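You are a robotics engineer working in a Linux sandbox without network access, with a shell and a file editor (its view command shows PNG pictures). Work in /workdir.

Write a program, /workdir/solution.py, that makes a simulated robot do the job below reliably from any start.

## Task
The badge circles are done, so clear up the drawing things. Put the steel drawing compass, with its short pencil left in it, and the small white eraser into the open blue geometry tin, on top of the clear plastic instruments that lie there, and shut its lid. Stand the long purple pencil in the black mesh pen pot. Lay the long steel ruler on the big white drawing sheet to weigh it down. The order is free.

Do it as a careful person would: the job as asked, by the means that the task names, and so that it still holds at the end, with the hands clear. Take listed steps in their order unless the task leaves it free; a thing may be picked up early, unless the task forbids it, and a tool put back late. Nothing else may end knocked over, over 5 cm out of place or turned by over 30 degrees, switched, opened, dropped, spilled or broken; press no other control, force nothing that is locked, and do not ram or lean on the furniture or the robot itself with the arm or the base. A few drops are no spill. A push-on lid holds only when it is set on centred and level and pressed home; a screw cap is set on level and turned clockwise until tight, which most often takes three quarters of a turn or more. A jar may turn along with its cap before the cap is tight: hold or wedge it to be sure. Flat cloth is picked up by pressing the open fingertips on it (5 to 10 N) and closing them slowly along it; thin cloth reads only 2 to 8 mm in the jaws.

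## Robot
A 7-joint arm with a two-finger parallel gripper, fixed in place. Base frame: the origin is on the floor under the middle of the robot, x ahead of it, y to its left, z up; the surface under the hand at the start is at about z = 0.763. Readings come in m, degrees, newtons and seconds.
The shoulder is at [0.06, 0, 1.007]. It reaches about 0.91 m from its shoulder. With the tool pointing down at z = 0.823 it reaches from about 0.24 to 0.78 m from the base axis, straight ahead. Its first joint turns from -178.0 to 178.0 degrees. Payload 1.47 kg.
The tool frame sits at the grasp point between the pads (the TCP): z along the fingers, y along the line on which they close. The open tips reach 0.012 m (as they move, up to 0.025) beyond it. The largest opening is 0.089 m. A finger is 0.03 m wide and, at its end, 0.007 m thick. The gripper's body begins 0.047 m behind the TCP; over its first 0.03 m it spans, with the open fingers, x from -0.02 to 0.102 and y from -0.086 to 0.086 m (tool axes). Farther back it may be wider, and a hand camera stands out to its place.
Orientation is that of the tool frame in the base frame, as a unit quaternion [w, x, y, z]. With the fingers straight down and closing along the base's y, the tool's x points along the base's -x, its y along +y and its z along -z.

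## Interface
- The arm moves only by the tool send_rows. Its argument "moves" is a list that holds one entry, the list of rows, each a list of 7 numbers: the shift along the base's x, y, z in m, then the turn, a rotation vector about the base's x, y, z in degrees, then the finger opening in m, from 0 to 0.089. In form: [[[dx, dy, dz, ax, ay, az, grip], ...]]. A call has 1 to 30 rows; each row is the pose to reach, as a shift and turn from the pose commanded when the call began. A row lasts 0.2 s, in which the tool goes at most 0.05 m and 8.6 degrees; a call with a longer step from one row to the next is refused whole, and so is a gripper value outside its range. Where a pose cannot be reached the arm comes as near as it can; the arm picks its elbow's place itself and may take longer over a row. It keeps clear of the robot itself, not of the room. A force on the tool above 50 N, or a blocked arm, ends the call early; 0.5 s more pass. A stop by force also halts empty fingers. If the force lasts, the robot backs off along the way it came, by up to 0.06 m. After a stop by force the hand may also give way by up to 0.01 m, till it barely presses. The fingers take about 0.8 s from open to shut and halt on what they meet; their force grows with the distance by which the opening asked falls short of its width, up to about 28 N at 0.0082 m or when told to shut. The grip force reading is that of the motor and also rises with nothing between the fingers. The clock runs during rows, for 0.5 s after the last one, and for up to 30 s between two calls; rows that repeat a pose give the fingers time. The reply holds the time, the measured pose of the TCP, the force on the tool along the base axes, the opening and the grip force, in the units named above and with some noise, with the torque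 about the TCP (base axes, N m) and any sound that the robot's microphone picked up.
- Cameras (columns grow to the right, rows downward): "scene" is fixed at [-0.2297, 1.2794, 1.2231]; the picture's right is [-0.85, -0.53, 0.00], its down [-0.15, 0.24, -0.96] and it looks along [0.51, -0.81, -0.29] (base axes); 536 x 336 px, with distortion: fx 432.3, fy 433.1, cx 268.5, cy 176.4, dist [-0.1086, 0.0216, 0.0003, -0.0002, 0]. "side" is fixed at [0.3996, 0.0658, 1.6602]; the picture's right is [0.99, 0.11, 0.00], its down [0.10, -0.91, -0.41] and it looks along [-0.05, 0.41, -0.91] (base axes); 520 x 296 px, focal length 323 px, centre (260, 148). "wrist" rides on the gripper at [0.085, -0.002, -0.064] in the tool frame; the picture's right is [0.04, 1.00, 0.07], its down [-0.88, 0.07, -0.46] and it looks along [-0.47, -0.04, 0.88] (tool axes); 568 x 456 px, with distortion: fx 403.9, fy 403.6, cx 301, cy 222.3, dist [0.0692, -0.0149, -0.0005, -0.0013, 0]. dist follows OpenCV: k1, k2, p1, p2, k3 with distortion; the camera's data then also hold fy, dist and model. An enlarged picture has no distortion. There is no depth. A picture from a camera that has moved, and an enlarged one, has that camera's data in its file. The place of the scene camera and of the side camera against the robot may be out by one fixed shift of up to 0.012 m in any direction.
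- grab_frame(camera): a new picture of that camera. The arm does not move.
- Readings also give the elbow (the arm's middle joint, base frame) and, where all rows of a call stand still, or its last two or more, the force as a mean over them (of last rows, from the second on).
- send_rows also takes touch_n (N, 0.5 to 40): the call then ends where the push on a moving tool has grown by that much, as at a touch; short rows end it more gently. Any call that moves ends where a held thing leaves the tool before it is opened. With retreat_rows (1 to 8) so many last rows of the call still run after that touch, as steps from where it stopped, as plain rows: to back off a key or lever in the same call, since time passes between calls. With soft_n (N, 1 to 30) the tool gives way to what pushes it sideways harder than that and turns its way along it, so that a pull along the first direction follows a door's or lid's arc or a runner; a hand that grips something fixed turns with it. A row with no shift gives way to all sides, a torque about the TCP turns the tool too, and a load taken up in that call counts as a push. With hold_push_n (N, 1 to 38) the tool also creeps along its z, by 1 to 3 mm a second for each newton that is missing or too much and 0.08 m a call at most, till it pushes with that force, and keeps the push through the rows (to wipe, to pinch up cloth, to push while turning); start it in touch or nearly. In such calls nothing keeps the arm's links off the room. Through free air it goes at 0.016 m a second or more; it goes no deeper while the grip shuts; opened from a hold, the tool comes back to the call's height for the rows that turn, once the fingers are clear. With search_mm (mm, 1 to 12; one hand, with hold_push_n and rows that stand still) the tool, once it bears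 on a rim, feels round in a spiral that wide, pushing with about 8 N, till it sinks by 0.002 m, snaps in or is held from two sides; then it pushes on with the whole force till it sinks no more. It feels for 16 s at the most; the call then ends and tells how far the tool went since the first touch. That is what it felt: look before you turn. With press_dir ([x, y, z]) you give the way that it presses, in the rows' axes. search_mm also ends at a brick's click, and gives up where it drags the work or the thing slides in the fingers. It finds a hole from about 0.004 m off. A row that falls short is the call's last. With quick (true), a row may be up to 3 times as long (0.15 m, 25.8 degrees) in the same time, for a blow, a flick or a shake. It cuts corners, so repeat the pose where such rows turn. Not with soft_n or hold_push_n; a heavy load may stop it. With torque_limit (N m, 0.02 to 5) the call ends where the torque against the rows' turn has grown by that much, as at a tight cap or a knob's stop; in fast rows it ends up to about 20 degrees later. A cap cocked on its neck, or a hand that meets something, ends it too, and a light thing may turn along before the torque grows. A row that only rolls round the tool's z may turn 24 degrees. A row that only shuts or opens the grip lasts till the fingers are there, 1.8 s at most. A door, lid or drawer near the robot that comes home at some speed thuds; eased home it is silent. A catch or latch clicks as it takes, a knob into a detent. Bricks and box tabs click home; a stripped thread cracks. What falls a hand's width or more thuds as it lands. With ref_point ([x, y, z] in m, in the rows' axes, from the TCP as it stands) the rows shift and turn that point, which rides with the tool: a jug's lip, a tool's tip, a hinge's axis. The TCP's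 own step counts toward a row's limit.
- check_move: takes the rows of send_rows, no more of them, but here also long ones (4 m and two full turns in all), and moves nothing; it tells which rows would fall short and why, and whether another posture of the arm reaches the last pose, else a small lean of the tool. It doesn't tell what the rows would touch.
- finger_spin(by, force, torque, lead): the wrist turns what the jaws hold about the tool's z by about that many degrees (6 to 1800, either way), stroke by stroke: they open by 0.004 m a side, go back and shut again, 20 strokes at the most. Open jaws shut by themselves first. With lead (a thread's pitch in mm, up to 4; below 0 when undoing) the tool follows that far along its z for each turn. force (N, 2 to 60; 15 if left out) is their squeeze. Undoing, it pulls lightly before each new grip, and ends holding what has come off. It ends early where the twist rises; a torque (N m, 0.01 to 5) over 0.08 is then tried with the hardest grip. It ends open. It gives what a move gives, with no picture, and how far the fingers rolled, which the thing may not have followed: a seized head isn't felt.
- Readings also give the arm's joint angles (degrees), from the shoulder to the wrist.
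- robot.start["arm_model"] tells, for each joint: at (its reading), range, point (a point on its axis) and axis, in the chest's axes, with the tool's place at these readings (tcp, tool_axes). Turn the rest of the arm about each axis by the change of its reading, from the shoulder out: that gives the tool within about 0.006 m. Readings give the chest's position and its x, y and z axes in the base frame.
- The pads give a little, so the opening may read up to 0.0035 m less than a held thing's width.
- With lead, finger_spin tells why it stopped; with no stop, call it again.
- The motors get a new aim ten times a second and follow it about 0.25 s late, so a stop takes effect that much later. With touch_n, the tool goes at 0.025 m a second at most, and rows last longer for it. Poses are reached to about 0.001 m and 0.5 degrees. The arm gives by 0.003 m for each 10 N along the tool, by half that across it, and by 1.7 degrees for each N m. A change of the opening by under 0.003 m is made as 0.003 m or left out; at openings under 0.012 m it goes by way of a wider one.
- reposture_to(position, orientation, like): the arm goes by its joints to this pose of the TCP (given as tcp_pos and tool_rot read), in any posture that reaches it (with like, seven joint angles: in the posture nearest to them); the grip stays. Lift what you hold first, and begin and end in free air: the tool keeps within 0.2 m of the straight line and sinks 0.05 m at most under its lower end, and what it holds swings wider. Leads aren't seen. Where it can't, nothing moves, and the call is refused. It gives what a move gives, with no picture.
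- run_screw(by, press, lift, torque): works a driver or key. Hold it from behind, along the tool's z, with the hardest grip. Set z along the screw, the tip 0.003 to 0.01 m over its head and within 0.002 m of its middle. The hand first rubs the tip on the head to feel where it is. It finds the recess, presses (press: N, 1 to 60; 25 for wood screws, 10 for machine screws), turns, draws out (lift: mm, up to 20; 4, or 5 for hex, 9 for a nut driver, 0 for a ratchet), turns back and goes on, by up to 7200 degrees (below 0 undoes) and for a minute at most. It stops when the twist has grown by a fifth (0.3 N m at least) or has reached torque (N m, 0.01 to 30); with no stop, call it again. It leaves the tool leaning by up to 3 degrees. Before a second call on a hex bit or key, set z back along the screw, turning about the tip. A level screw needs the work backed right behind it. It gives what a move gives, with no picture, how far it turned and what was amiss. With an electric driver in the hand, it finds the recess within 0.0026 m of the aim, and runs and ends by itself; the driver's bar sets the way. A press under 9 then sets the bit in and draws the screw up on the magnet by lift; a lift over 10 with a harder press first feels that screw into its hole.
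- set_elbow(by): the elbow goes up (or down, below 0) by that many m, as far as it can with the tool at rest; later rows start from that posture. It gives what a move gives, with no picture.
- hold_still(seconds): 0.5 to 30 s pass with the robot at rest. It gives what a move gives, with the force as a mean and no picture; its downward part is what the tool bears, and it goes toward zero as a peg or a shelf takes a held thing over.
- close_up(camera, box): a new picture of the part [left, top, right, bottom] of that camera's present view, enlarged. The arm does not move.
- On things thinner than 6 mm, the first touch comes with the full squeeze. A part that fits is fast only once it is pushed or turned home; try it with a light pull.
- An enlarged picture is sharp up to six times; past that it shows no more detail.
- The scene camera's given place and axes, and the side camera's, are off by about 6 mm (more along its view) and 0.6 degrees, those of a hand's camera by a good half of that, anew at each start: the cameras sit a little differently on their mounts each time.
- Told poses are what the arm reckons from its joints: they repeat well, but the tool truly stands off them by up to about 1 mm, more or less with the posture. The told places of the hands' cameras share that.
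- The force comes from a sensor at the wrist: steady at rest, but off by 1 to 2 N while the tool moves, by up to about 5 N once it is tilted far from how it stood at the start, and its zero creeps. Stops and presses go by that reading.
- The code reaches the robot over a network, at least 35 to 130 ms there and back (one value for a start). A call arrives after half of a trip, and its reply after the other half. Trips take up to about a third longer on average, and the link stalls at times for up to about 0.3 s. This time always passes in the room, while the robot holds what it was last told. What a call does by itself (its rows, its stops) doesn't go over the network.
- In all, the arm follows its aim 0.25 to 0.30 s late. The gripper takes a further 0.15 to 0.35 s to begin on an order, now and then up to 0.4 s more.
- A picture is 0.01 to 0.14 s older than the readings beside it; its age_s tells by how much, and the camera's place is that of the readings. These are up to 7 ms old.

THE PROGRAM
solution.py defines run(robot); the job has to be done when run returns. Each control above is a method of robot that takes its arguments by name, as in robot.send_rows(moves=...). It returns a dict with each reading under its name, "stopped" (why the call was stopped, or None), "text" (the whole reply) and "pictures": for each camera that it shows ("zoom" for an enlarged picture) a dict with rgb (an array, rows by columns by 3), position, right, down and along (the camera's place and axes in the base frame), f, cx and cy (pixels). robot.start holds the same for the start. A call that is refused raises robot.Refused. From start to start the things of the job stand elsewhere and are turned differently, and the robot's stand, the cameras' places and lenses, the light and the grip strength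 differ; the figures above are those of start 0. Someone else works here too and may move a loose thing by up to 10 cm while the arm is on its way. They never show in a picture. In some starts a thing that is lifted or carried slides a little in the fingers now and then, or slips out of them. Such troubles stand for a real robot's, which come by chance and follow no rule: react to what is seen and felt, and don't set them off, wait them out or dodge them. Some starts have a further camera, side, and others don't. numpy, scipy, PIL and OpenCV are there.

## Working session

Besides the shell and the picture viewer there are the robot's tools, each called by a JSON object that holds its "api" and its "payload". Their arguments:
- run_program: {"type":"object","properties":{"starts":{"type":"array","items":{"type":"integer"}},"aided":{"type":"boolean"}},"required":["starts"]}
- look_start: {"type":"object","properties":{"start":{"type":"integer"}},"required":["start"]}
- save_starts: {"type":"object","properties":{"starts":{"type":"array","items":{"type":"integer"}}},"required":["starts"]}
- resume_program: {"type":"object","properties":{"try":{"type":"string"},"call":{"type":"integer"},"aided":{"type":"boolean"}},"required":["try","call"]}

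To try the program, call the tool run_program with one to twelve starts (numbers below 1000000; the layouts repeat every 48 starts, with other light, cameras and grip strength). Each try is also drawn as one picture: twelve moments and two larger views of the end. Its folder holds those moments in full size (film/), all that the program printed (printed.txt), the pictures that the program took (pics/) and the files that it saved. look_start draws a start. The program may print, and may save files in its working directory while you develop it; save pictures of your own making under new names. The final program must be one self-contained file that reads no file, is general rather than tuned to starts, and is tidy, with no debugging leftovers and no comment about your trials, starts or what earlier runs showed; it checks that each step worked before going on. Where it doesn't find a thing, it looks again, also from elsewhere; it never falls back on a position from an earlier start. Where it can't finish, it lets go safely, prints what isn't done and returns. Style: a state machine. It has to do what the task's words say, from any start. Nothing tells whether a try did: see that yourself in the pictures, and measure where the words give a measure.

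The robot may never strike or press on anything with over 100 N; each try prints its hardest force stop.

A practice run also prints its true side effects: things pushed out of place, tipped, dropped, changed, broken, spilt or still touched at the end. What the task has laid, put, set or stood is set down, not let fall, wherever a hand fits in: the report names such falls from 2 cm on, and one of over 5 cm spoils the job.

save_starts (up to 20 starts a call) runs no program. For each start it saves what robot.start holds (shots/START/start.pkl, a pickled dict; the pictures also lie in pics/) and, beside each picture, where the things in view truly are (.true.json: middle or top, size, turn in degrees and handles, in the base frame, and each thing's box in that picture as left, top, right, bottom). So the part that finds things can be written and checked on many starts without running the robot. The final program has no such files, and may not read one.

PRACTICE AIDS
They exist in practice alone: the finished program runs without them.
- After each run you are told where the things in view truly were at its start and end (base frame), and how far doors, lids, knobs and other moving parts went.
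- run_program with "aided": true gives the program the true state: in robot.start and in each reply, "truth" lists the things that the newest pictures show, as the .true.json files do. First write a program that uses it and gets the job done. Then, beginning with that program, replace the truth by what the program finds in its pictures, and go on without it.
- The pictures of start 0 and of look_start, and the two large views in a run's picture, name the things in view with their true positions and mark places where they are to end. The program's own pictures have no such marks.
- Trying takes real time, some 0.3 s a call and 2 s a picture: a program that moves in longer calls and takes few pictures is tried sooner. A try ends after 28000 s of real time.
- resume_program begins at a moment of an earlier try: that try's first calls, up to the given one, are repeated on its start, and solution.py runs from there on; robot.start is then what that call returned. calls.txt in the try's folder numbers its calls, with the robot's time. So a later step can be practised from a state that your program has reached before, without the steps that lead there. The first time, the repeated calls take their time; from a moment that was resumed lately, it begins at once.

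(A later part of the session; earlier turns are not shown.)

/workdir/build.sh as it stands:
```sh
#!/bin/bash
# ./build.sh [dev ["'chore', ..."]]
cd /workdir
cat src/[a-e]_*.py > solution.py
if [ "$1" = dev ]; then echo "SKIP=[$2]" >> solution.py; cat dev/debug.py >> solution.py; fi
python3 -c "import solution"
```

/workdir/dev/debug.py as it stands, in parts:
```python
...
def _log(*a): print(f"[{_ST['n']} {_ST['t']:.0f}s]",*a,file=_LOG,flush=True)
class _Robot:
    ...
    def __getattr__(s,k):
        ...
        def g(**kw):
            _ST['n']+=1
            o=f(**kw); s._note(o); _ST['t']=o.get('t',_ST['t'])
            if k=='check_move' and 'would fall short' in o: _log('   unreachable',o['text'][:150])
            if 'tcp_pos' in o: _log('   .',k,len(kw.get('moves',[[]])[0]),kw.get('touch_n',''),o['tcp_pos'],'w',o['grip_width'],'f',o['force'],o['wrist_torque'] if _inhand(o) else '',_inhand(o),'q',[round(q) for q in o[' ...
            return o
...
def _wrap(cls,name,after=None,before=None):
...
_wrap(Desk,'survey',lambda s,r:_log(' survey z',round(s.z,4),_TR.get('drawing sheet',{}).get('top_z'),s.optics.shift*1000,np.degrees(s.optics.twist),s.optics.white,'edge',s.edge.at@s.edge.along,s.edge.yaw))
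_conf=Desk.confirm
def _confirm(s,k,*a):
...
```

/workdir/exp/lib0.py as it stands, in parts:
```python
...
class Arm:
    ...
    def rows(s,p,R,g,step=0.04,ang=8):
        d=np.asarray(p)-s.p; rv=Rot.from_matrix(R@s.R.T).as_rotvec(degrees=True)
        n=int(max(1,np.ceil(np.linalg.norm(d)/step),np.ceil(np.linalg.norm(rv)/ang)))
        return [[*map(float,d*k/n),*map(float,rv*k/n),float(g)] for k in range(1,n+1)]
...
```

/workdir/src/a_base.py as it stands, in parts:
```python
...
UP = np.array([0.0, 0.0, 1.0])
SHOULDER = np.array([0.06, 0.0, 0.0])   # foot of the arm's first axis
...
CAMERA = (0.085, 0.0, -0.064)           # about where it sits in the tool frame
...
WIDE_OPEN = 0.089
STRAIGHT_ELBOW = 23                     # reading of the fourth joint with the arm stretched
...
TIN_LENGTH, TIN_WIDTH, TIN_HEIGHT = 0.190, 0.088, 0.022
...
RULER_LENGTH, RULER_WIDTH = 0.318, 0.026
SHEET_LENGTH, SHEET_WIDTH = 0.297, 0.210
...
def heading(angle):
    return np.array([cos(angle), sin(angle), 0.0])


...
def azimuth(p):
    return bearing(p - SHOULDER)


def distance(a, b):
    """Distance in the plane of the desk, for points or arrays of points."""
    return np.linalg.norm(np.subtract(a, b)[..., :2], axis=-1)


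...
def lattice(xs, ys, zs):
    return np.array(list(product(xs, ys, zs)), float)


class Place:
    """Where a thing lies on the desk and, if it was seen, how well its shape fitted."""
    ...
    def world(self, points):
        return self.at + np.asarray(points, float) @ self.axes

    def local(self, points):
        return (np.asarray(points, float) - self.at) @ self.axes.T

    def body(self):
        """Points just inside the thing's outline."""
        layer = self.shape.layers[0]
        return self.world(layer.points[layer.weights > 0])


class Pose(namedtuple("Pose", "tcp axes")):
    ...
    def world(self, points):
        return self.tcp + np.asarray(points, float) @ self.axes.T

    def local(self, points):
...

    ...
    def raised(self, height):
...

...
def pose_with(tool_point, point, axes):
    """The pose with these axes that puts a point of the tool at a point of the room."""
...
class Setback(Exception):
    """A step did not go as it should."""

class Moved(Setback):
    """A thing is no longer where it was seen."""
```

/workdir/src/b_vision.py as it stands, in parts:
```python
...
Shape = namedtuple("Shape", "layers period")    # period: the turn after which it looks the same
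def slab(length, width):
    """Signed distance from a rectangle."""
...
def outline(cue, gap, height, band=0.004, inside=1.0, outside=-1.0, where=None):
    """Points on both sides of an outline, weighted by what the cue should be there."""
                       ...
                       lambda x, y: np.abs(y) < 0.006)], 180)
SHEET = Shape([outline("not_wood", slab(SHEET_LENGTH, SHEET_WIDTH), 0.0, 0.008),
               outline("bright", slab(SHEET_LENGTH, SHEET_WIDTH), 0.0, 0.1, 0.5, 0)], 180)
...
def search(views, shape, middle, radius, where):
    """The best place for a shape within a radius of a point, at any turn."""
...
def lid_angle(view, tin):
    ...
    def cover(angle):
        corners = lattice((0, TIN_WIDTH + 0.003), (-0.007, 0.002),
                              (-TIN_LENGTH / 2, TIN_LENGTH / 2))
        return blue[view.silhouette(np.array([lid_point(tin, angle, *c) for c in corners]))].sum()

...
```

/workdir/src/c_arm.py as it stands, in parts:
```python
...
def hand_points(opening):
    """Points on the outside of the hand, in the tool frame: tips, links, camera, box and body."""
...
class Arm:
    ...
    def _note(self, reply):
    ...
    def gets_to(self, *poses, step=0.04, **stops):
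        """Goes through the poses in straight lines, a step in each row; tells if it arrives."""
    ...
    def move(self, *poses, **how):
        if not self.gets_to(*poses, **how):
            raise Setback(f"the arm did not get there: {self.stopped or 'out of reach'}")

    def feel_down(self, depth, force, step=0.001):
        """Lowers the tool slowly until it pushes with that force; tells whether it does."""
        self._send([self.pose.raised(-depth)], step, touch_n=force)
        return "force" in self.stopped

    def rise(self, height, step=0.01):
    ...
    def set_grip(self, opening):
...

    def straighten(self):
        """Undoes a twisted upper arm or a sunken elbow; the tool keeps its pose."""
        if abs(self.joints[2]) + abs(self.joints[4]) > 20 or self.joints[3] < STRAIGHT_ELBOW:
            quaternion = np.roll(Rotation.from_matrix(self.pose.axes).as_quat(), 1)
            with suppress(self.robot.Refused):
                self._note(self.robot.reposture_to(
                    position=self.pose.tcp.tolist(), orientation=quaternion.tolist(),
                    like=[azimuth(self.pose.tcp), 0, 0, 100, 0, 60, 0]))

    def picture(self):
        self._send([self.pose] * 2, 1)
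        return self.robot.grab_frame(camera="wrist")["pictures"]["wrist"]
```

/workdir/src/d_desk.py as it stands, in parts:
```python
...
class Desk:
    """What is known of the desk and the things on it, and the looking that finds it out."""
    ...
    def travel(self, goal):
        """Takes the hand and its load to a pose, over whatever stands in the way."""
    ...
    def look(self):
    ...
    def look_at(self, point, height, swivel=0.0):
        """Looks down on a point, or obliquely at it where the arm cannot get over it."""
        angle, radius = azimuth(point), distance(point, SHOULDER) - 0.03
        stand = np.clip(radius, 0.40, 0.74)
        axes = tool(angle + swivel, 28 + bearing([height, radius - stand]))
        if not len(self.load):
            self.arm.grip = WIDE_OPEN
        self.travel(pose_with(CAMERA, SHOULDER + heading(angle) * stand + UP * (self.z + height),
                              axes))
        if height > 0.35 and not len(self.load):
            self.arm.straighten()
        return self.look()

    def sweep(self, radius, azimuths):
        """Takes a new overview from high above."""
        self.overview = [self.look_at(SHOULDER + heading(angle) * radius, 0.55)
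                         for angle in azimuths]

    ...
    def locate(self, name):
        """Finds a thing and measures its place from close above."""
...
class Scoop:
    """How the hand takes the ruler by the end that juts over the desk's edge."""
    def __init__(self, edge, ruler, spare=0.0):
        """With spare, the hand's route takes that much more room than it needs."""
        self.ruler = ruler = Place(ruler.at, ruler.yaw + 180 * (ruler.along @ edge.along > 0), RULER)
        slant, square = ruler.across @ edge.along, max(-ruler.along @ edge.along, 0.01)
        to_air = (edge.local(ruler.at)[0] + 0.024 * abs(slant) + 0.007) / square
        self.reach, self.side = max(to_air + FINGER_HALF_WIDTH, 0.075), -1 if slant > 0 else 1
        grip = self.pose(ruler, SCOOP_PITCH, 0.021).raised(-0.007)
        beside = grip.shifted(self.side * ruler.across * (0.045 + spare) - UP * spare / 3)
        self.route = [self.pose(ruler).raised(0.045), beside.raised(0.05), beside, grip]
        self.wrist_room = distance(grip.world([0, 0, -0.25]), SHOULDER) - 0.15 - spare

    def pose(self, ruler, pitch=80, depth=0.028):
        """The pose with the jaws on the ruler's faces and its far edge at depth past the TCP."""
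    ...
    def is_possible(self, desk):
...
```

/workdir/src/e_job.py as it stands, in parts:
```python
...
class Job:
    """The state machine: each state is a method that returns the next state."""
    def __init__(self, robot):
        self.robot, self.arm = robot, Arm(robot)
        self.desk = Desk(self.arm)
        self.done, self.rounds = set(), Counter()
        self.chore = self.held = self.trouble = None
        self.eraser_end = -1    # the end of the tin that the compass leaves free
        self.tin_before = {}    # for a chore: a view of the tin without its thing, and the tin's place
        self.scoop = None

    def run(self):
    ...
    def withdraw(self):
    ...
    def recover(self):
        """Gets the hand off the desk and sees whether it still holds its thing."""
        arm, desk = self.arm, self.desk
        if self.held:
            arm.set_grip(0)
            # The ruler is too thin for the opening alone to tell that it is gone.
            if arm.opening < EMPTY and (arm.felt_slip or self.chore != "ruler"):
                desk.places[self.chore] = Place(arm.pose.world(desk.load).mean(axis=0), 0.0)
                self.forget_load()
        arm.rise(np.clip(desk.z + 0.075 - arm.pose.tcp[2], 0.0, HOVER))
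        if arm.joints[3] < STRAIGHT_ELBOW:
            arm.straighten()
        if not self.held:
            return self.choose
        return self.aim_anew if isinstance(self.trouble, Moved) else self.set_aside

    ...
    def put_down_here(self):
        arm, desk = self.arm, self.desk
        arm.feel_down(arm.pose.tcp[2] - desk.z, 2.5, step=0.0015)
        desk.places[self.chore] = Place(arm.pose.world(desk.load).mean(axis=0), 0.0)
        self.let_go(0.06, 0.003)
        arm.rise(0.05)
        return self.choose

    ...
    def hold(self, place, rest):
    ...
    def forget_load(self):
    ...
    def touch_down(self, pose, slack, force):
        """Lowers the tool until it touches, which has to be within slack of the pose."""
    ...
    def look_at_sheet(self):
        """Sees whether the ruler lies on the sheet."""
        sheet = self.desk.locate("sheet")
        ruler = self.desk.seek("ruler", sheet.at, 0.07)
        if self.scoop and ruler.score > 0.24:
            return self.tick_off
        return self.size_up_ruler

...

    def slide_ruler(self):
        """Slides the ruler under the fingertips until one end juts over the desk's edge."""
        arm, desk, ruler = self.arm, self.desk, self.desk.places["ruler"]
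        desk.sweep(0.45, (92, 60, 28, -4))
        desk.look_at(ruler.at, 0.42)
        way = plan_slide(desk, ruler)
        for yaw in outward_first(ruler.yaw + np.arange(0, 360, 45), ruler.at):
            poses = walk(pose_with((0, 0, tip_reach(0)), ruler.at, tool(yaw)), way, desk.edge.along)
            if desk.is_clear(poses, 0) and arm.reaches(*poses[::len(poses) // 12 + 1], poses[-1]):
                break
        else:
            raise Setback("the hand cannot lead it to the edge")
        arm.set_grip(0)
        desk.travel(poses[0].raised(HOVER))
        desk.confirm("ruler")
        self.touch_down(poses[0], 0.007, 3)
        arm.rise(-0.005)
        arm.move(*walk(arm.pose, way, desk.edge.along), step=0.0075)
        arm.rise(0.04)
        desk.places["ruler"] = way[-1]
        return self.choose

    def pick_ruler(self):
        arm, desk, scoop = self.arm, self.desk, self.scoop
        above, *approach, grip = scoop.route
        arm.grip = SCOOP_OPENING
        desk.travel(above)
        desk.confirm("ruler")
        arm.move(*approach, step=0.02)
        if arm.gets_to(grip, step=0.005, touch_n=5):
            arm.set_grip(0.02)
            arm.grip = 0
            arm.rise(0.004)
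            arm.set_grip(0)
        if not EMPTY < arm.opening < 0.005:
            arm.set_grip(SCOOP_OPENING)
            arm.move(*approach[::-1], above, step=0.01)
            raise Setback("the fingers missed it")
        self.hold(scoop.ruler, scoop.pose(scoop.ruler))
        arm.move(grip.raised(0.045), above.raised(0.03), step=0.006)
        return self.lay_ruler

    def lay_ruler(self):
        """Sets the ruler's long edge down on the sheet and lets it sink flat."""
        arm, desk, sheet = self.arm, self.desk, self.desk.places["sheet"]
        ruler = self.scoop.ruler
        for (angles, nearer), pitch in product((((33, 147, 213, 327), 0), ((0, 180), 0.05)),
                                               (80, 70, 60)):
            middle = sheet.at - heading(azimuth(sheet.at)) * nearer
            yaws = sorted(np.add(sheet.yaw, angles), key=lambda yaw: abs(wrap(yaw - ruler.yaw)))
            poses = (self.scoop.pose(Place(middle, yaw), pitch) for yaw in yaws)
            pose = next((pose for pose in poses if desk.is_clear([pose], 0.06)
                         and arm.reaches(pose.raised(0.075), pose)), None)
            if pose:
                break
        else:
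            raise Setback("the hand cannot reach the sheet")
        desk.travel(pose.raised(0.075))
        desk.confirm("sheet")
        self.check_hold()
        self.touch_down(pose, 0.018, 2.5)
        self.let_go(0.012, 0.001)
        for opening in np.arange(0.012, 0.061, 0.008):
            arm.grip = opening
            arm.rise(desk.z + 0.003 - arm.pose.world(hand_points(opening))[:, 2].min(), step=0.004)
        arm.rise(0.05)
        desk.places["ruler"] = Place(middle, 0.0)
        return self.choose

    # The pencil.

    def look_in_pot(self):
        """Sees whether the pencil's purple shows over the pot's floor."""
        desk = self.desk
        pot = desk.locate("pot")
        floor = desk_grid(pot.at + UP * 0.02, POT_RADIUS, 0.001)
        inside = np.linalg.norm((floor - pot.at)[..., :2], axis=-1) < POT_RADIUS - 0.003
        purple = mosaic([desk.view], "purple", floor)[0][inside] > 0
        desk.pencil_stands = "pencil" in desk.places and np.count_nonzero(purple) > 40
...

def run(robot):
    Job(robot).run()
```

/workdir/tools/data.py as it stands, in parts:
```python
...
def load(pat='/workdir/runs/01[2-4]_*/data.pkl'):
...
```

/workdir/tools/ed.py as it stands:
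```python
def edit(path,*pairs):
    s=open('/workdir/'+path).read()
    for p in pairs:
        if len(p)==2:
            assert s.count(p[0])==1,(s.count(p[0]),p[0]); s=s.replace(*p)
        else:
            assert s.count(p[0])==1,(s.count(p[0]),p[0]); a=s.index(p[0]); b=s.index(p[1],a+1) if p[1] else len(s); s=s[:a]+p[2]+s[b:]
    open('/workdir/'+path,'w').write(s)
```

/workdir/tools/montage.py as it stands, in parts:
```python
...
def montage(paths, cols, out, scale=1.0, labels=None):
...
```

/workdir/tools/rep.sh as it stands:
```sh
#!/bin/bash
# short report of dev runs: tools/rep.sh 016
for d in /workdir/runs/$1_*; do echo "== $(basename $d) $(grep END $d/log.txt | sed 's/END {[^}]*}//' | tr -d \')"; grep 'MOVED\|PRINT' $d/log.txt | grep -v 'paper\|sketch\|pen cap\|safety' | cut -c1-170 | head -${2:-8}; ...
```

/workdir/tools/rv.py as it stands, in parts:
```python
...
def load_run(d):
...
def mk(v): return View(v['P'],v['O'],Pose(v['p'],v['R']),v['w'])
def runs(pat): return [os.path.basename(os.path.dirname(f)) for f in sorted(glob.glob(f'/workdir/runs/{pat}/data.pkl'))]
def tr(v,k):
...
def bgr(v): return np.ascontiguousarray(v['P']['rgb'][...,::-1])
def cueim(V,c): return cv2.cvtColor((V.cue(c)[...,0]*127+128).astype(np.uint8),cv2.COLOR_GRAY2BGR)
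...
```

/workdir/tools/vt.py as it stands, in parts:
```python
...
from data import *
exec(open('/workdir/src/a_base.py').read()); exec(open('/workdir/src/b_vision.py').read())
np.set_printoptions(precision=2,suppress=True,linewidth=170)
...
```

```bash
cd /workdir && head -8 runs/020_start31/log.txt | cut -c1-200; python3 - <<'E'
import pickle
for s in range(36):
    d=pickle.load(open(f'/workdir/shots/{s}/start.pkl','rb')); print(s,d['tcp_pos'],[round(q) for q in d['joint angles']],[round(x,2) for x in d['tool_rot']],end=' ;' if s%2==0 else '\n')
E
tools/rep.sh 020 4 | cut -c1-150; awk '/STATE size_up/||f{f=1;print}' runs/020_start32/log.txt | grep 'seek\|overview' | cut -c1-120 | head -12
```

```text
[0 0s] STATE choose None
[0 0s] STATE survey survey
[1 5s]    . send_rows 30  [0.4025, 0.1877, 1.1401] w 0.0887 f [0.1, 0.0, -0.1]   q [172, -92, -20, 104, -82, 155, -176]  
[1 5s] PRINT survey: the arm did not get there: out of reach
[1 5s] STATE recover survey
[2 6s]    . send_rows 1  [0.4025, 0.1875, 1.1402] w 0.0887 f [0.1, 0.0, -0.2]   q [172, -92, -20, 104, -82, 155, -176]  
[2 6s] STATE choose survey
[2 6s] STATE survey survey
0 [0.1302, 0.3782, 1.0208] [79, -18, 0, 126, 0, 72, -100] [0.0, 0.0, 1.0, 0.0] ;1 [0.0985, 0.5191, 1.1066] [85, 9, 0, 83, 0, 88, -94] [0.0, 0.0, 1.0, 0.0]
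2 [0.0553, 0.3622, 1.0792] [90, -23, 0, 121, 0, 82, -90] [0.0, -0.0, 1.0, 0.0] ;3 [0.031, 0.44, 1.0502] [92, -8, 2, 111, 0, 76, -86] [0.0, 0.0, 1.0, 0.0]
4 [0.4716, 0.0296, 1.0223] [86, -40, -63, 119, -36, 83, -146] [0.0, -0.0, 1.0, 0.0] ;5 [0.2467, 0.303, 1.0601] [58, -24, 0, 125, 0, 79, -122] [0.0, 0.0, 1.0, 0.0]
6 [0.2874, 0.4453, 1.0295] [62, 4, 1, 102, 0, 74, -117] [0.0, 0.0, 1.0, 0.0] ;7 [0.4092, 0.2158, 1.0461] [54, -14, -20, 118, -5, 76, -144] [0.0, 0.0, 1.0, 0.0]
8 [0.2138, 0.2981, 1.0816] [63, -28, 0, 124, 0, 83, -117] [0.0, 0.0, 1.0, 0.0] ;9 [0.0634, 0.4575, 1.0511] [89, -4, 1, 108, 0, 76, -91] [-0.0, 0.0, 1.0, 0.0]
10 [0.4116, 0.023, 1.072] [78, -48, -49, 121, -34, 94, -142] [0.0, 0.0, 1.0, 0.0] ;11 [0.4625, -0.0121, 1.0219] [80, 67, -120, 118, 55, 103, 131] [0.0, 0.0, 1.0, 0.0]
12 [0.5329, 0.0204, 1.0417] [99, -30, -80, 104, -30, 83, -154] [0.0, 0.0, 1.0, 0.0] ;13 [0.4132, 0.016, 1.0327] [77, -50, -52, 127, -37, 89, -142] [0.0, 0.0, 1.0, 0.0]
14 [0.4578, -0.0876, 1.018] [-40, -15, 24, 123, 6, 71, 162] [-0.0, 0.0, 1.0, 0.0] ;15 [0.4316, 0.0949, 1.0748] [88, -38, -53, 116, -30, 90, -138] [0.0, -0.0, 1.0, 0.0]
16 [0.1497, 0.4952, 1.1011] [79, 6, 1, 88, 0, 86, -100] [0.0, 0.0, 1.0, 0.0] ;17 [0.1282, 0.3549, 1.0912] [78, -22, 1, 119, 0, 84, -101] [0.0, 0.0, 1.0, 0.0]
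18 [0.3835, 0.1431, 1.1022] [73, -31, -35, 117, -18, 89, -138] [0.0, 0.0, 1.0, -0.0] ;19 [0.2693, 0.3614, 1.0663] [60, -12, 0, 113, 0, 79, -120] [0.0, -0.0, 1.0, 0.0]
20 [0.4375, 0.043, 1.0497] [83, -43, -55, 120, -34, 88, -142] [0.0, 0.0, 1.0, -0.0] ;21 [0.3821, 0.1296, 1.0665] [73, -35, -38, 124, -20, 85, -138] [0.0, 0.0, 1.0, 0.0]
22 [0.4505, 0.1889, 1.0746] [98, -21, -60, 108, -18, 83, -138] [0.0, 0.0, 1.0, 0.0] ;23 [0.4112, 0.2121, 1.0689] [59, -15, -24, 114, -6, 80, -143] [0.0, 0.0, 1.0, 0.0]
24 [0.3889, 0.043, 1.0708] [76, -48, -44, 124, -31, 93, -140] [-0.0, 0.0, 1.0, 0.0] ;25 [0.251, 0.3806, 1.0675] [63, -10, 0, 111, 0, 79, -117] [-0.0, 0.0, 1.0, -0.0]
26 [0.1239, 0.341, 1.0056] [78, -25, 1, 135, 0, 70, -101] [0.0, -0.0, 1.0, -0.0] ;27 [0.3888, 0.0451, 1.0649] [76, -48, -45, 126, -32, 92, -139] [0.0, 0.0, 1.0, 0.0]
28 [0.3858, 0.3355, 1.0766] [45, -2, 1, 101, 0, 81, -134] [0.0, -0.0, 1.0, 0.0] ;29 [0.0959, 0.4072, 1.084] [84, -14, 1, 112, 0, 82, -95] [0.0, -0.0, 1.0, 0.0]
30 [0.3867, 0.0629, 1.0706] [77, -46, -44, 125, -30, 92, -138] [0.0, 0.0, 1.0, 0.0] ;31 [0.3917, -0.0072, 1.1015] [81, -56, -46, 118, -38, 105, -140] [0.0, 0.0, 1.0, 0.0]
32 [0.3806, 0.0915, 1.0878] [68, -37, -36, 122, -21, 89, -142] [0.0, 0.0, 1.0, 0.0] ;33 [0.338, 0.3691, 1.0503] [52, -3, 1, 107, 0, 76, -127] [0.0, 0.0, 1.0, 0.0]
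34 [0.1867, 0.4267, 1.0696] [73, -7, 0, 107, 0, 79, -107] [0.0, -0.0, 1.0, 0.0] ;35 [0.3722, 0.2745, 1.088] [45, -12, -3, 110, -1, 82, -138] [0.0, 0.0, 1.0, 0.0]
== 020_start20 [221 431s]  {survey: 1, compass: 2, eraser: 2, lid: 1, ruler: 3, pencil: 2} real 507 cpu 39
[169 329s] MOVED steel ruler [0.    0.    0.008] now [0.458, 0.054, 0.77] tcp [0.3587, 0.0593, 0.7716] last seen at call 168
[181 354s] MOVED steel ruler [ 0.001  0.002 -0.009] now [0.439, 0.619, 0.762] tcp [0.3431, 0.6434, 0.7918] last seen at call 180
== 020_start25 [219 397s]  {survey: 1, compass: 2, eraser: 2, lid: 1, ruler: 3, pencil: 2} real 420 cpu 39
[167 303s] MOVED steel ruler [0.    0.    0.007] now [0.256, 0.315, 0.764] tcp [0.2301, 0.2433, 0.7651] last seen at call 166
[179 326s] MOVED steel ruler [ 0.004  0.001 -0.009] now [0.459, 0.635, 0.757] tcp [0.4638, 0.5586, 0.7867] last seen at call 178
== 020_start28 [227 400s]  {survey: 1, compass: 2, eraser: 2, lid: 1, ruler: 3, pencil: 2} real 421 cpu 39
[175 304s] MOVED steel ruler [-0.001  0.     0.007] now [0.074, 0.388, 0.767] tcp [0.0618, 0.3088, 0.7693] last seen at call 174
[187 327s] MOVED steel ruler [ 0.001  0.    -0.009] now [0.274, 0.702, 0.76] tcp [0.2955, 0.6263, 0.7908] last seen at call 186
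== 020_start29 [215 386s]  {survey: 1, compass: 2, eraser: 2, lid: 1, ruler: 3, pencil: 2} real 409 cpu 39
[165 294s] MOVED steel ruler [0.001 0.    0.007] now [0.157, 0.335, 0.776] tcp [0.1297, 0.2644, 0.7788] last seen at call 164
[177 317s] MOVED steel ruler [ 0.002  0.001 -0.01 ] now [0.402, 0.614, 0.769] tcp [0.4067, 0.5383, 0.7996] last seen at call 176
== 020_start30 [212 421s]  {survey: 1, compass: 2, eraser: 2, lid: 1, ruler: 3, pencil: 2} real 437 cpu 39
[160 317s] MOVED steel ruler [0.001 0.    0.008] now [0.412, 0.145, 0.765] tcp [0.3163, 0.1409, 0.7669] last seen at call 159
[172 343s] MOVED steel ruler [ 0.     0.002 -0.009] now [0.343, 0.706, 0.758] tcp [0.2475, 0.7193, 0.7884] last seen at call 171
== 020_start31 [21 24s] END set() {survey: 10} real 15 cpu 1
[1 5s] PRINT survey: the arm did not get there: out of reach
[3 7s] PRINT survey: the arm did not get there: out of reach
[5 9s] PRINT survey: the arm did not get there: out of reach
[7 11s] PRINT survey: the arm did not get there: out of reach
== 020_start32 [277 478s]  {survey: 1, compass: 2, eraser: 2, lid: 1, ruler: 4, pencil: 2} real 487 cpu 50
[145 275s] MOVED steel ruler [0.001 0.    0.008] now [0.342, 0.247, 0.763] tcp [0.3204, 0.1742, 0.765] last seen at call 144
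[157 298s] MOVED steel ruler [ 0.004  0.001 -0.009] now [0.434, 0.663, 0.756] tcp [0.4456, 0.5876, 0.786] last seen at call 156
[242 413s] PRINT ruler: the ruler is not to be seen
== 020_start33 [229 418s]  {survey: 1, compass: 2, eraser: 2, lid: 1, ruler: 3, pencil: 2} real 443 cpu 39
[177 315s] MOVED steel ruler [0.001 0.    0.008] now [0.112, 0.358, 0.76] tcp [0.0985, 0.2828, 0.762] last seen at call 176
[189 340s] MOVED steel ruler [ 0.006  0.002 -0.009] now [0.33, 0.66, 0.753] tcp [0.3422, 0.5836, 0.7832] last seen at call 188
== 020_start34 [214 386s]  {survey: 1, compass: 2, eraser: 2, lid: 1, ruler: 3, pencil: 2} real 402 cpu 39
[163 289s] MOVED steel ruler [0.001 0.001 0.007] now [0.293, 0.283, 0.771] tcp [0.2657, 0.2138, 0.7737] last seen at call 162
[175 312s] MOVED steel ruler [ 0.002  0.001 -0.009] now [0.494, 0.619, 0.764] tcp [0.4965, 0.545, 0.7948] last seen at call 174
== 020_start35 [223 403s]  {survey: 1, compass: 2, eraser: 2, lid: 1, ruler: 3, pencil: 2} real 434 cpu 39
[155 265s] MOVED long pencil [0.01  0.013 0.   ] now [0.346, 0.373, 0.769] tcp [0.2849, 0.2816, 0.7902] last seen at call 154
[172 307s] MOVED steel ruler [0.001 0.001 0.007] now [0.139, 0.36, 0.773] tcp [0.1252, 0.2843, 0.7759] last seen at call 171
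[184 331s] MOVED steel ruler [ 0.001  0.003 -0.009] now [0.352, 0.657, 0.766] tcp [0.4278, 0.642, 0.7973] last seen at call 183
[97 196s]  overview ruler at [0.4136 0.3257] yaw 62 err 1.7mm -1d score 0.50 seen 1.00
[100 203s]  seek size_up_ruler ruler at [0.4146 0.3256] yaw 63 err 1.7mm -0d score 0.62 seen 1.00
[134 257s]  seek look_at_sheet sheet at [0.4202 0.6588] yaw 136 err 1.3mm 0d score 0.88 seen 1.00
[134 257s]  seek look_at_sheet ruler at [0.3649 0.6114] yaw 127 err 365.2mm 50d score 0.11 seen 1.00
[137 263s]  seek size_up_ruler ruler at [0.3414 0.2461] yaw 77 err 1.0mm -0d score 0.59 seen 1.00
[166 312s]  seek look_at_sheet sheet at [0.4168 0.6579] yaw 135 err 0.9mm -0d score 0.87 seen 1.00
[166 312s]  seek look_at_sheet ruler at [0.4301 0.6834] yaw 107 err 20.7mm -1d score 0.19 seen 1.00
[169 315s]  seek size_up_ruler ruler at [0.4296 0.6834] yaw 107 err 20.9mm -1d score 0.29 seen 1.00
[172 318s]  seek size_up_ruler ruler at [0.4297 0.6841] yaw 107 err 21.6mm -1d score 0.25 seen 1.00
[175 322s]  seek size_up_ruler ruler at [0.4295 0.683 ] yaw 107 err 20.5mm -1d score 0.28 seen 1.00
[188 340s]  overview ruler at [0.5494 0.1938] yaw 128 err 483.2mm 20d score 0.22 seen 1.00
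[191 345s]  seek size_up_ruler ruler at [0.6101 0.245 ] yaw 127 err 453.6mm 19d score 0.34 seen 1.00
```

```bash
cd /workdir && cat > tmp/a.py <<'E'
import sys; sys.path.insert(0,'/workdir/tools')
from rv import *
V=load_run('020_start32'); v=min(V,key=lambda v:abs(v['n']-166))
U=load_run('020_start20'); u=[u for u in U if u['sub']=='locate sheet'][-1]
montage([bgr(v),cueim(mk(v),'thing'),bgr(u)],3,'/workdir/tmp/m.png',0.9,['32','','20'])
for w in U:
    if w['n']>150: print(w['n'],w['sub'],[c[2] for c in w['truth']['drawing sheet']['own_corners']],end='; ')
E
python3 tmp/a.py; echo; grep -h 'seek look_at_sheet ruler' runs/0{17,18,20}_*/log.txt | awk '{e=$0; sub(/.*err /,"",e); split(e,a," "); print (a[1]+0<60?"on":"off"), a[4]}' | sort | awk '{s[$1]=s[$1]" "$2} END{for(k in s) print k,s[k]}'; awk '/STATE lay_ruler/||f{f=1;print}' runs/020_start20/log.txt | cut -c1-150 | head -18
```

```text
157 locate sheet [0.762, 0.762, 0.762, 0.762]; 161 locate ruler [0.762, 0.762, 0.762, 0.762]; 165 confirm ruler [0.762, 0.762, 0.762, 0.762]; 175 confirm sheet [0.762, 0.762, 0.762, 0.762]; 191 locate sheet [0.778, 0.763, 0.762, 0.762]; 194 locate pot [0.778, 0.763, 0.762, 0.762]; 197 locate pencil [0.778, 0.763, 0.762, 0.762]; 201 confirm pencil [0.778, 0.763, 0.762, 0.762]; 211 None [0.778, 0.763, 0.762, 0.762]; 220 locate pot [0.778, 0.763, 0.762, 0.762]; 
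on  0.19 0.28 0.32 0.37 0.38 0.42 0.42 0.46 0.49 0.51 0.51 0.52 0.52 0.52 0.53 0.53 0.54 0.55 0.57 0.57 0.57 0.58 0.59 0.59 0.62 0.63 0.63 0.66 0.67
off  0.10 0.10 0.10 0.10 0.10 0.10 0.10 0.10 0.10 0.10 0.10 0.10 0.10 0.10 0.10 0.10 0.10 0.10 0.11 0.11 0.11 0.11 0.11 0.11 0.11 0.11 0.11 0.11 0.11 0.11 0.11 0.11 0.11 0.11 0.11 0.11 0.11 0.11 0.11 0.11 0.11 0.11 0.11 0.11 0.11 0.11 0.11 0.11 0.11 0.11 0.11 0.11 0.11 0.11 0.11 0.12 0.12 0.12 0.12 0.12 0.13 0.13 0.13 0.14 0.14 0.14 0.14 0.18 0.18
[171 335s] STATE lay_ruler ruler
[173 341s]    . send_rows 25  [0.3427, 0.6438, 0.8637] w 0.0008 f [0.1, 0.1, -0.3] [-0.01, 0.07, 0.0] in hand [99. -1. 14.] q [58, 46, 13, 71, -9, 54,
[174 342s]    . send_rows 2  [0.3427, 0.6436, 0.8638] w 0.0008 f [0.0, 0.0, -0.3] [0.0, 0.06, 0.0] in hand [99. -1. 14.] q [58, 46, 13, 71, -9, 54, 87
[175 342s]  confirm sheet at [0.4363 0.6072] yaw 131 err 2.0mm 0d score 0.32 seen 0.33 known off 2
[176 346s]    . send_rows 15 4.5 [0.3431, 0.6435, 0.8059] w 0.0008 f [0.0, 0.2, -0.1] [-0.03, 0.05, 0.0] in hand [99. -1. 14.] q [58, 50, 12, 74, -10,
[177 351s]    . send_rows 30 2.5 [0.3441, 0.6433, 0.7872] w 0.0008 f [-0.2, 0.5, 1.2] [-0.12, -0.2, 0.01] in hand [99. -1. 10.] q [58, 52, 11, 74, -10
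[178 352s]    . send_rows 1  [0.343, 0.6434, 0.7882] w 0.0008 f [0.2, 0.2, 0.3] [-0.06, -0.05, 0.01] in hand [100.  -1.  10.] q [58, 52, 11, 74, -10, 
[179 353s]    . send_rows 1  [0.343, 0.6437, 0.7891] w 0.012 f [0.2, 0.2, 1.3] [-0.02, 0.03, -0.02] in hand [99.  2. 18.] q [58, 52, 11, 74, -10, 46, 
[180 354s]    . send_rows 1  [0.3429, 0.6434, 0.7895] w 0.012 f [0.2, 0.2, 0.2]   q [58, 51, 11, 74, -10, 46, 88]  
[181 354s] MOVED steel ruler [ 0.001  0.002 -0.009] now [0.439, 0.619, 0.762] tcp [0.3431, 0.6434, 0.7918] last seen at call 180
[181 356s]    . send_rows 1  [0.3431, 0.6434, 0.7918] w 0.02 f [0.0, 0.2, 0.2]   q [58, 51, 11, 74, -10, 46, 88]  
[182 357s]    . send_rows 1  [0.3427, 0.6435, 0.793] w 0.0281 f [0.1, 0.3, 0.3]   q [58, 51, 11, 74, -10, 46, 88]  
[183 358s]    . send_rows 1  [0.3428, 0.6436, 0.7916] w 0.036 f [0.2, 0.3, 0.3]   q [58, 51, 11, 74, -10, 46, 88]  
[184 359s]    . send_rows 1  [0.343, 0.6436, 0.793] w 0.044 f [0.2, 0.3, 0.3]   q [58, 51, 11, 74, -10, 46, 88]  
[185 360s]    . send_rows 1  [0.343, 0.6437, 0.7919] w 0.052 f [0.2, 0.5, 0.3]   q [58, 51, 11, 74, -10, 46, 88]  
[186 362s]    . send_rows 1  [0.3429, 0.6436, 0.7908] w 0.06 f [0.1, 0.3, 0.3]   q [58, 51, 11, 74, -10, 46, 88]  
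[187 364s]    . send_rows 6  [0.3428, 0.6437, 0.8407] w 0.06 f [0.2, 0.0, 0.0]   q [58, 47, 12, 72, -9, 51, 87]  
[187 364s] STATE choose ruler
```

View /workdir/tmp/m.png

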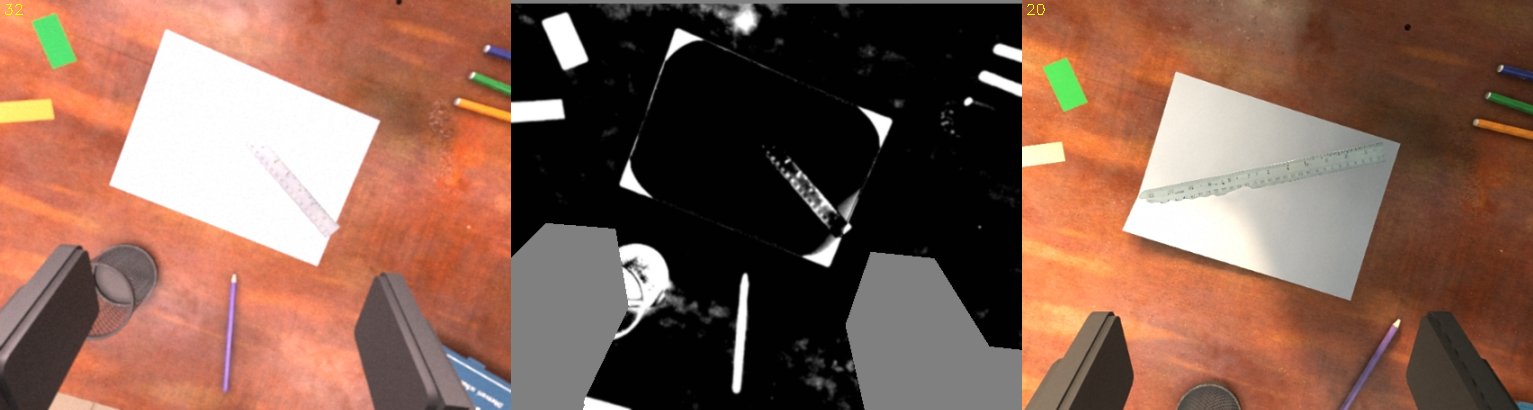

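```bash
cd /workdir && for d in runs/020_*; do awk '/STATE lay_ruler/{f=1} f&&/in hand/{match($0,/in hand \[[^]]*\]/); printf "%s ", substr($0,RSTART+8,RLENGTH-8); exit}' $d/log.txt; grep -o 'survey z [^ ]* [^ ]*' $d/log.txt | tr '\n' ';'; done; cat > tmp/e.py <<'E'
import sys; sys.path.insert(0,'/workdir/tools')
from ed import edit
edit('src/a_base.py',('''class Moved(Setback):''','''class Stuck(Setback):
    """The arm stopped short of a pose although it met nothing."""


class Moved(Setback):'''))
edit('src/b_vision.py',('''SHEET = Shape(''','''RULER_PIECE = Shape([outline("thing", slab(RULER_LENGTH, RULER_WIDTH), 0.001,
                             where=lambda x, y: np.abs(x) < 0.06)], 180)
SHEET = Shape('''),
('''        corners = lattice((0, TIN_WIDTH + 0.003), (-0.007, 0.002),
                              (-TIN_LENGTH / 2, TIN_LENGTH / 2))''','''        corners = lattice((0, TIN_WIDTH + 0.003), (-0.007, 0.002),
                          (-TIN_LENGTH / 2, TIN_LENGTH / 2))'''))
edit('src/c_arm.py',
('''        if not self.gets_to(*poses, **how):
''','''    def feel_down''','''        if self.gets_to(*poses, **how):
            return
        if self.stopped:
            raise Setback(f"the arm was {self.stopped}")
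        raise Stuck("a pose is out of reach")

'''),
('''    def straighten(self):''','''    def picture''','''    def straighten(self, pose):
        """If the upper arm is twisted or the elbow has sunk, goes to the pose in a plain posture."""
        if abs(self.joints[2]) + abs(self.joints[4]) > 20 or self.joints[3] < STRAIGHT_ELBOW:
            quaternion = np.roll(Rotation.from_matrix(pose.axes).as_quat(), 1)
            with suppress(self.robot.Refused):
                self._note(self.robot.reposture_to(
                    position=pose.tcp.tolist(), orientation=quaternion.tolist(),
                    like=[azimuth(pose.tcp), 0, 0, 100, 0, 60, 0]))

'''))
edit('src/d_desk.py',
('''        if not len(self.load):
            self.arm.grip = WIDE_OPEN
''','''    def sweep''','''        goal = pose_with(CAMERA, SHOULDER + heading(angle) * stand + UP * (self.z + height), axes)
        if not len(self.load):
            self.arm.grip = WIDE_OPEN
        self._straighten_if_high(goal)
        self.travel(goal)
        self._straighten_if_high(goal)
        return self.look()

    def _straighten_if_high(self, goal):
        if not len(self.load) and min(goal.tcp[2], self.arm.pose.tcp[2]) > self.z + 0.225:
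            self.arm.straighten(goal)

'''))
edit('src/e_job.py',
('''        if arm.joints[3] < STRAIGHT_ELBOW:
            arm.straighten()
''','''        if isinstance(self.trouble, Stuck):
            self.withdraw()
            arm.straighten(arm.pose)
'''),
('''        self.scoop = None
''','''        self.scoop, self.ruler_carried = None, False
'''),
('''        """Sees whether the ruler lies on the sheet."""''','''    def slide_ruler''','''        """Sees whether the ruler lies on the sheet, from several sides as glare may hide it."""
        desk, sheet = self.desk, self.desk.locate("sheet")
        for aside in (0, 0.12, -0.12) if self.ruler_carried else ():
            view = desk.look_at(sheet.world([aside, 0, 0]), 0.36) if aside else desk.view
            if search([view], RULER_PIECE, sheet.at, 0.06, desk.holds).score > 0.17:
                return self.tick_off
        return self.size_up_ruler

    def size_up_ruler(self):
        ruler = self.desk.locate("ruler")
        x, y, _ = self.desk.places["sheet"].local(ruler.body()).T
        if np.mean(slab(SHEET_LENGTH, SHEET_WIDTH)(x, y) < 0) > 0.6:
            return self.tick_off
        self.scoop = Scoop(self.desk.edge, ruler)
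        return self.pick_ruler if self.scoop.is_possible(self.desk) else self.slide_ruler

'''),
('''        self.hold(scoop.ruler, scoop.pose(scoop.ruler))
''','''        self.hold(scoop.ruler, scoop.pose(scoop.ruler))
        self.ruler_carried = True
'''),
('''        self.touch_down(pose, 0.018, 2.5)
''','''        arm.rise(0.05)
        desk.places["ruler"]''','''        arm.gets_to(self.just_over_paper(pose, 0.012), step=0.003, touch_n=2.5)
        for opening in np.arange(0.012, 0.061, 0.008):
            arm.set_grip(opening)
            self.forget_load()
            arm.move(self.just_over_paper(pose, opening + 0.008), step=0.004)
'''),
('''    # The pencil.
''','''    def just_over_paper(self, pose, opening):
        """The pose at the height where the fingers, so far open, stay just off the sheet."""
        return pose.raised(self.desk.z + 0.004 - pose.world(hand_points(opening))[:, 2].min())

    # The pencil.
'''))
E
python3 tmp/e.py; grep -h -o 'stopped in row.*\|[a-z ]*left the tool.*' runs/017_start17/log.txt | cut -c1-90 | sort | uniq | head -4; cat > tmp/a.py <<'E'
import sys; sys.path.insert(0,'/workdir/tools')
from rv import *
on=[];off=[]
for r in runs('01[678]*')+runs('020*'):
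    V=[v for v in load_run(r) if v['sub']=='locate sheet']
    for v in V[:1]+V[2:3]:
        s=tr(v,'sheet'); (on if distance(s.at,tr(v,'ruler').at)<0.07 else off).append(search([mk(v)],RULER_PIECE,s.at,0.06,lambda g:True).score)
print(np.sort(on)[:8],np.sort(off)[-6:])
E
python3 tmp/a.py
```

```text
[99. -1. 14.] survey z 0.7611 0.762;[77. -0.  4.] survey z 0.7552 0.756;[79.  1.  5.] survey z 0.759 0.759;[75.  0.  8.] survey z 0.7684 0.769;[96. -0.  4.] survey z 0.757 0.757;[76.  1.  4.] survey z 0.7548 0.755;[76.  1.  6.] survey z 0.7519 0.752;[74.  0.  7.] survey z 0.7634 0.764;[78.  0.  5.] survey z 0.7654 0.766;stopped in row 10: the force on the tool changed by as much as was ask 
stopped in row 12: the force on the tool changed by as much as was ask 
stopped in row 14: the force on the tool changed by as much as was ask 
stopped in row 15: the force on the tool changed by as much as was ask 
[0.377 0.515 0.545 0.675 0.73  0.784 0.784 0.795] [0.024 0.07  0.097 0.104 0.261 0.302]
```

```bash
cd /workdir && cat > tmp/a.py <<'E'
import sys; sys.path.insert(0,'/workdir/tools')
from rv import *
ims=[];lab=[]
for r in runs('01[678]*')+runs('020*'):
    V=[v for v in load_run(r) if v['sub']=='locate sheet']
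    for v in V[:1]+V[2:3]:
        s=tr(v,'sheet'); on=distance(s.at,tr(v,'ruler').at)<0.07; W=mk(v); p=search([W],RULER_PIECE,s.at,0.06,lambda g:True)
        if (on and p.score<0.6) or (not on and p.score>0.06): print(r,on,round(p.score,2),s.local(p.at),round(p.yaw-s.yaw))
        if not on and p.score>0.2: ims+=[bgr(v),cueim(W,'thing')]; lab+=[r,'']
montage(ims,4,'/workdir/tmp/m.png',0.65,lab)
E
python3 tmp/a.py
```

```text
016_start9 False 0.07 [ 0.031 -0.082  0.   ] 146
017_start12 True 0.54 [-0.072 -0.025  0.   ] 208
018_start20 False 0.26 [-0.002 -0.092  0.   ] 181
018_start22 False 0.1 [-0.046 -0.075  0.   ] 41
018_start22 False 0.1 [-0.048 -0.075  0.   ] 42
020_start20 False 0.3 [ 0.005 -0.092  0.   ] 180
020_start20 True 0.52 [-0.043 -0.01   0.   ] 209
020_start32 True 0.38 [ 0.074 -0.015  0.   ] 153
```

View /workdir/tmp/m.png

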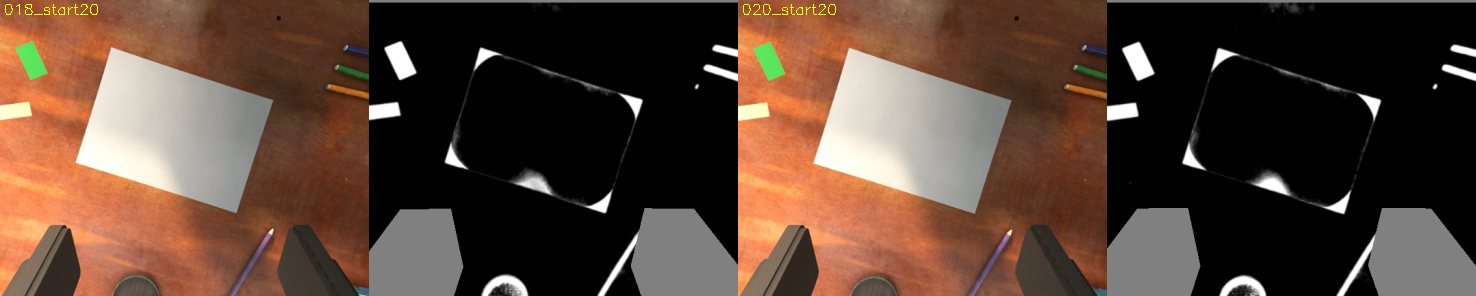

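```bash
cd /workdir && cat > tmp/e.py <<'E'
import sys; sys.path.insert(0,'/workdir/tools')
from ed import edit
edit('src/e_job.py',('''            if search([view], RULER_PIECE, sheet.at, 0.06, desk.holds).score > 0.17:
''','''            piece = search([view], RULER_PIECE, sheet.at, 0.06, desk.holds)
            if piece.score > 0.2 and abs(piece.local(sheet.at)[1]) < 0.07:
'''))
edit('src/d_desk.py',('SCOOP_PITCH, 0.021)','SCOOP_PITCH, 0.023)'))
edit('dev/debug.py',
('''            o=f(**kw); s._note(o)''','''            job=_ST.get('job'); key=job and job.held and 'drop '+job.chore; drop=k=='send_rows' and key in _F and _ST['state'] in('lay_in_tin','lay_ruler','stand_pencil')
            if drop:
                _F.remove(key); rows=kw['moves'][0]; rows=rows[:max(1,int(len(rows)*_RNG.uniform(0,0.15 if job.chore=='pencil' else 1)))]
                f(moves=[rows]); f(moves=[[[0]*6+[0.05]]]); kw=dict(moves=[[[0]*7]]); _ST['n']+=2; _log('PRINT FAULT',key)
            o=f(**kw)
            if drop: o['stopped']='stopped: the held thing left the tool'
            s._note(o)'''),
('''_conf=Desk.confirm''','''_loc=Desk.locate
def _locate(s,k):
    p=_loc(s,k); key='move '+k; st=_ST['state']; job=_ST['job']
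    if key in _F and k in('compass','eraser','pencil') or (key in _F and k=='ruler' and _RNG.random()<0.5) or ('move lid' in _F and st=='shut_lid'):
        _F.remove('move lid' if k=='tin' else key); p=_shift(s,k)
    return p
def _shift(s,k):
    p=s.places[k]; d=heading(_RNG.uniform(0,360))*_RNG.uniform(0.02,0.09); _log('PRINT FAULT move',k,d)
    s.places[k]=Place(p.at+d,p.yaw+_RNG.uniform(-15,15),p.shape,p.score); return s.places[k]
Desk.locate=_locate
def _held(j,r,*a):
    k={'ruler':'sheet','pencil':'pot'}.get(j.chore,'tin')
    if 'move '+k in _F and (j.chore!='compass' or _RNG.random()<0.5): _F.remove('move '+k); _shift(j.desk,k)
_wrap(Job,'hold',_held)
_chk=Job.check_hold
def _check(j):
    if 'aside '+j.chore in _F: _F.remove('aside '+j.chore); raise Setback('FAULT aside')
    _chk(j)
Job.check_hold=_check
_conf=Desk.confirm'''),
('''def run(robot):
''','''_F=[]
def run(robot):
    global _RNG
    _RNG=np.random.default_rng(int(abs(np.sum(robot.start['pictures']['wrist']['position']))*1e5))
    for group in FAULTS: _F.append(str(_RNG.choice(group.split('|'))))
'''))
E
python3 tmp/e.py; sed -i 's|echo "SKIP=\[$2\]"|echo "SKIP=[$2]; FAULTS=[$3]"|' build.sh; sed -i "s/| grep -v 'paper/| grep -v 'MOVED steel ruler \\\\[[ -]*0.0\\\\?0\\\\?[0-9]* *[ -]*0.0\\\\?0\\\\?[0-9]* *[ -]*0.0[01][0-9]* *\\\\]\\\\|paper/" tools/rep.sh; tools/rep.sh 020 2 | head -5 | cut -c1-100
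./build.sh dev "" "'drop compass|move compass|aside compass','drop eraser|move eraser|aside eraser','move tin|move lid','drop ruler|move ruler|move sheet|aside ruler','drop pencil|move pencil|move pot|aside pencil'"
```

```text
== 020_start20 [221 431s]  {survey: 1, compass: 2, eraser: 2, lid: 1, ruler: 3, pencil: 2} real 507 
== 020_start25 [219 397s]  {survey: 1, compass: 2, eraser: 2, lid: 1, ruler: 3, pencil: 2} real 420 
== 020_start28 [227 400s]  {survey: 1, compass: 2, eraser: 2, lid: 1, ruler: 3, pencil: 2} real 421 
== 020_start29 [215 386s]  {survey: 1, compass: 2, eraser: 2, lid: 1, ruler: 3, pencil: 2} real 409 
== 020_start30 [212 421s]  {survey: 1, compass: 2, eraser: 2, lid: 1, ruler: 3, pencil: 2} real 437 
```

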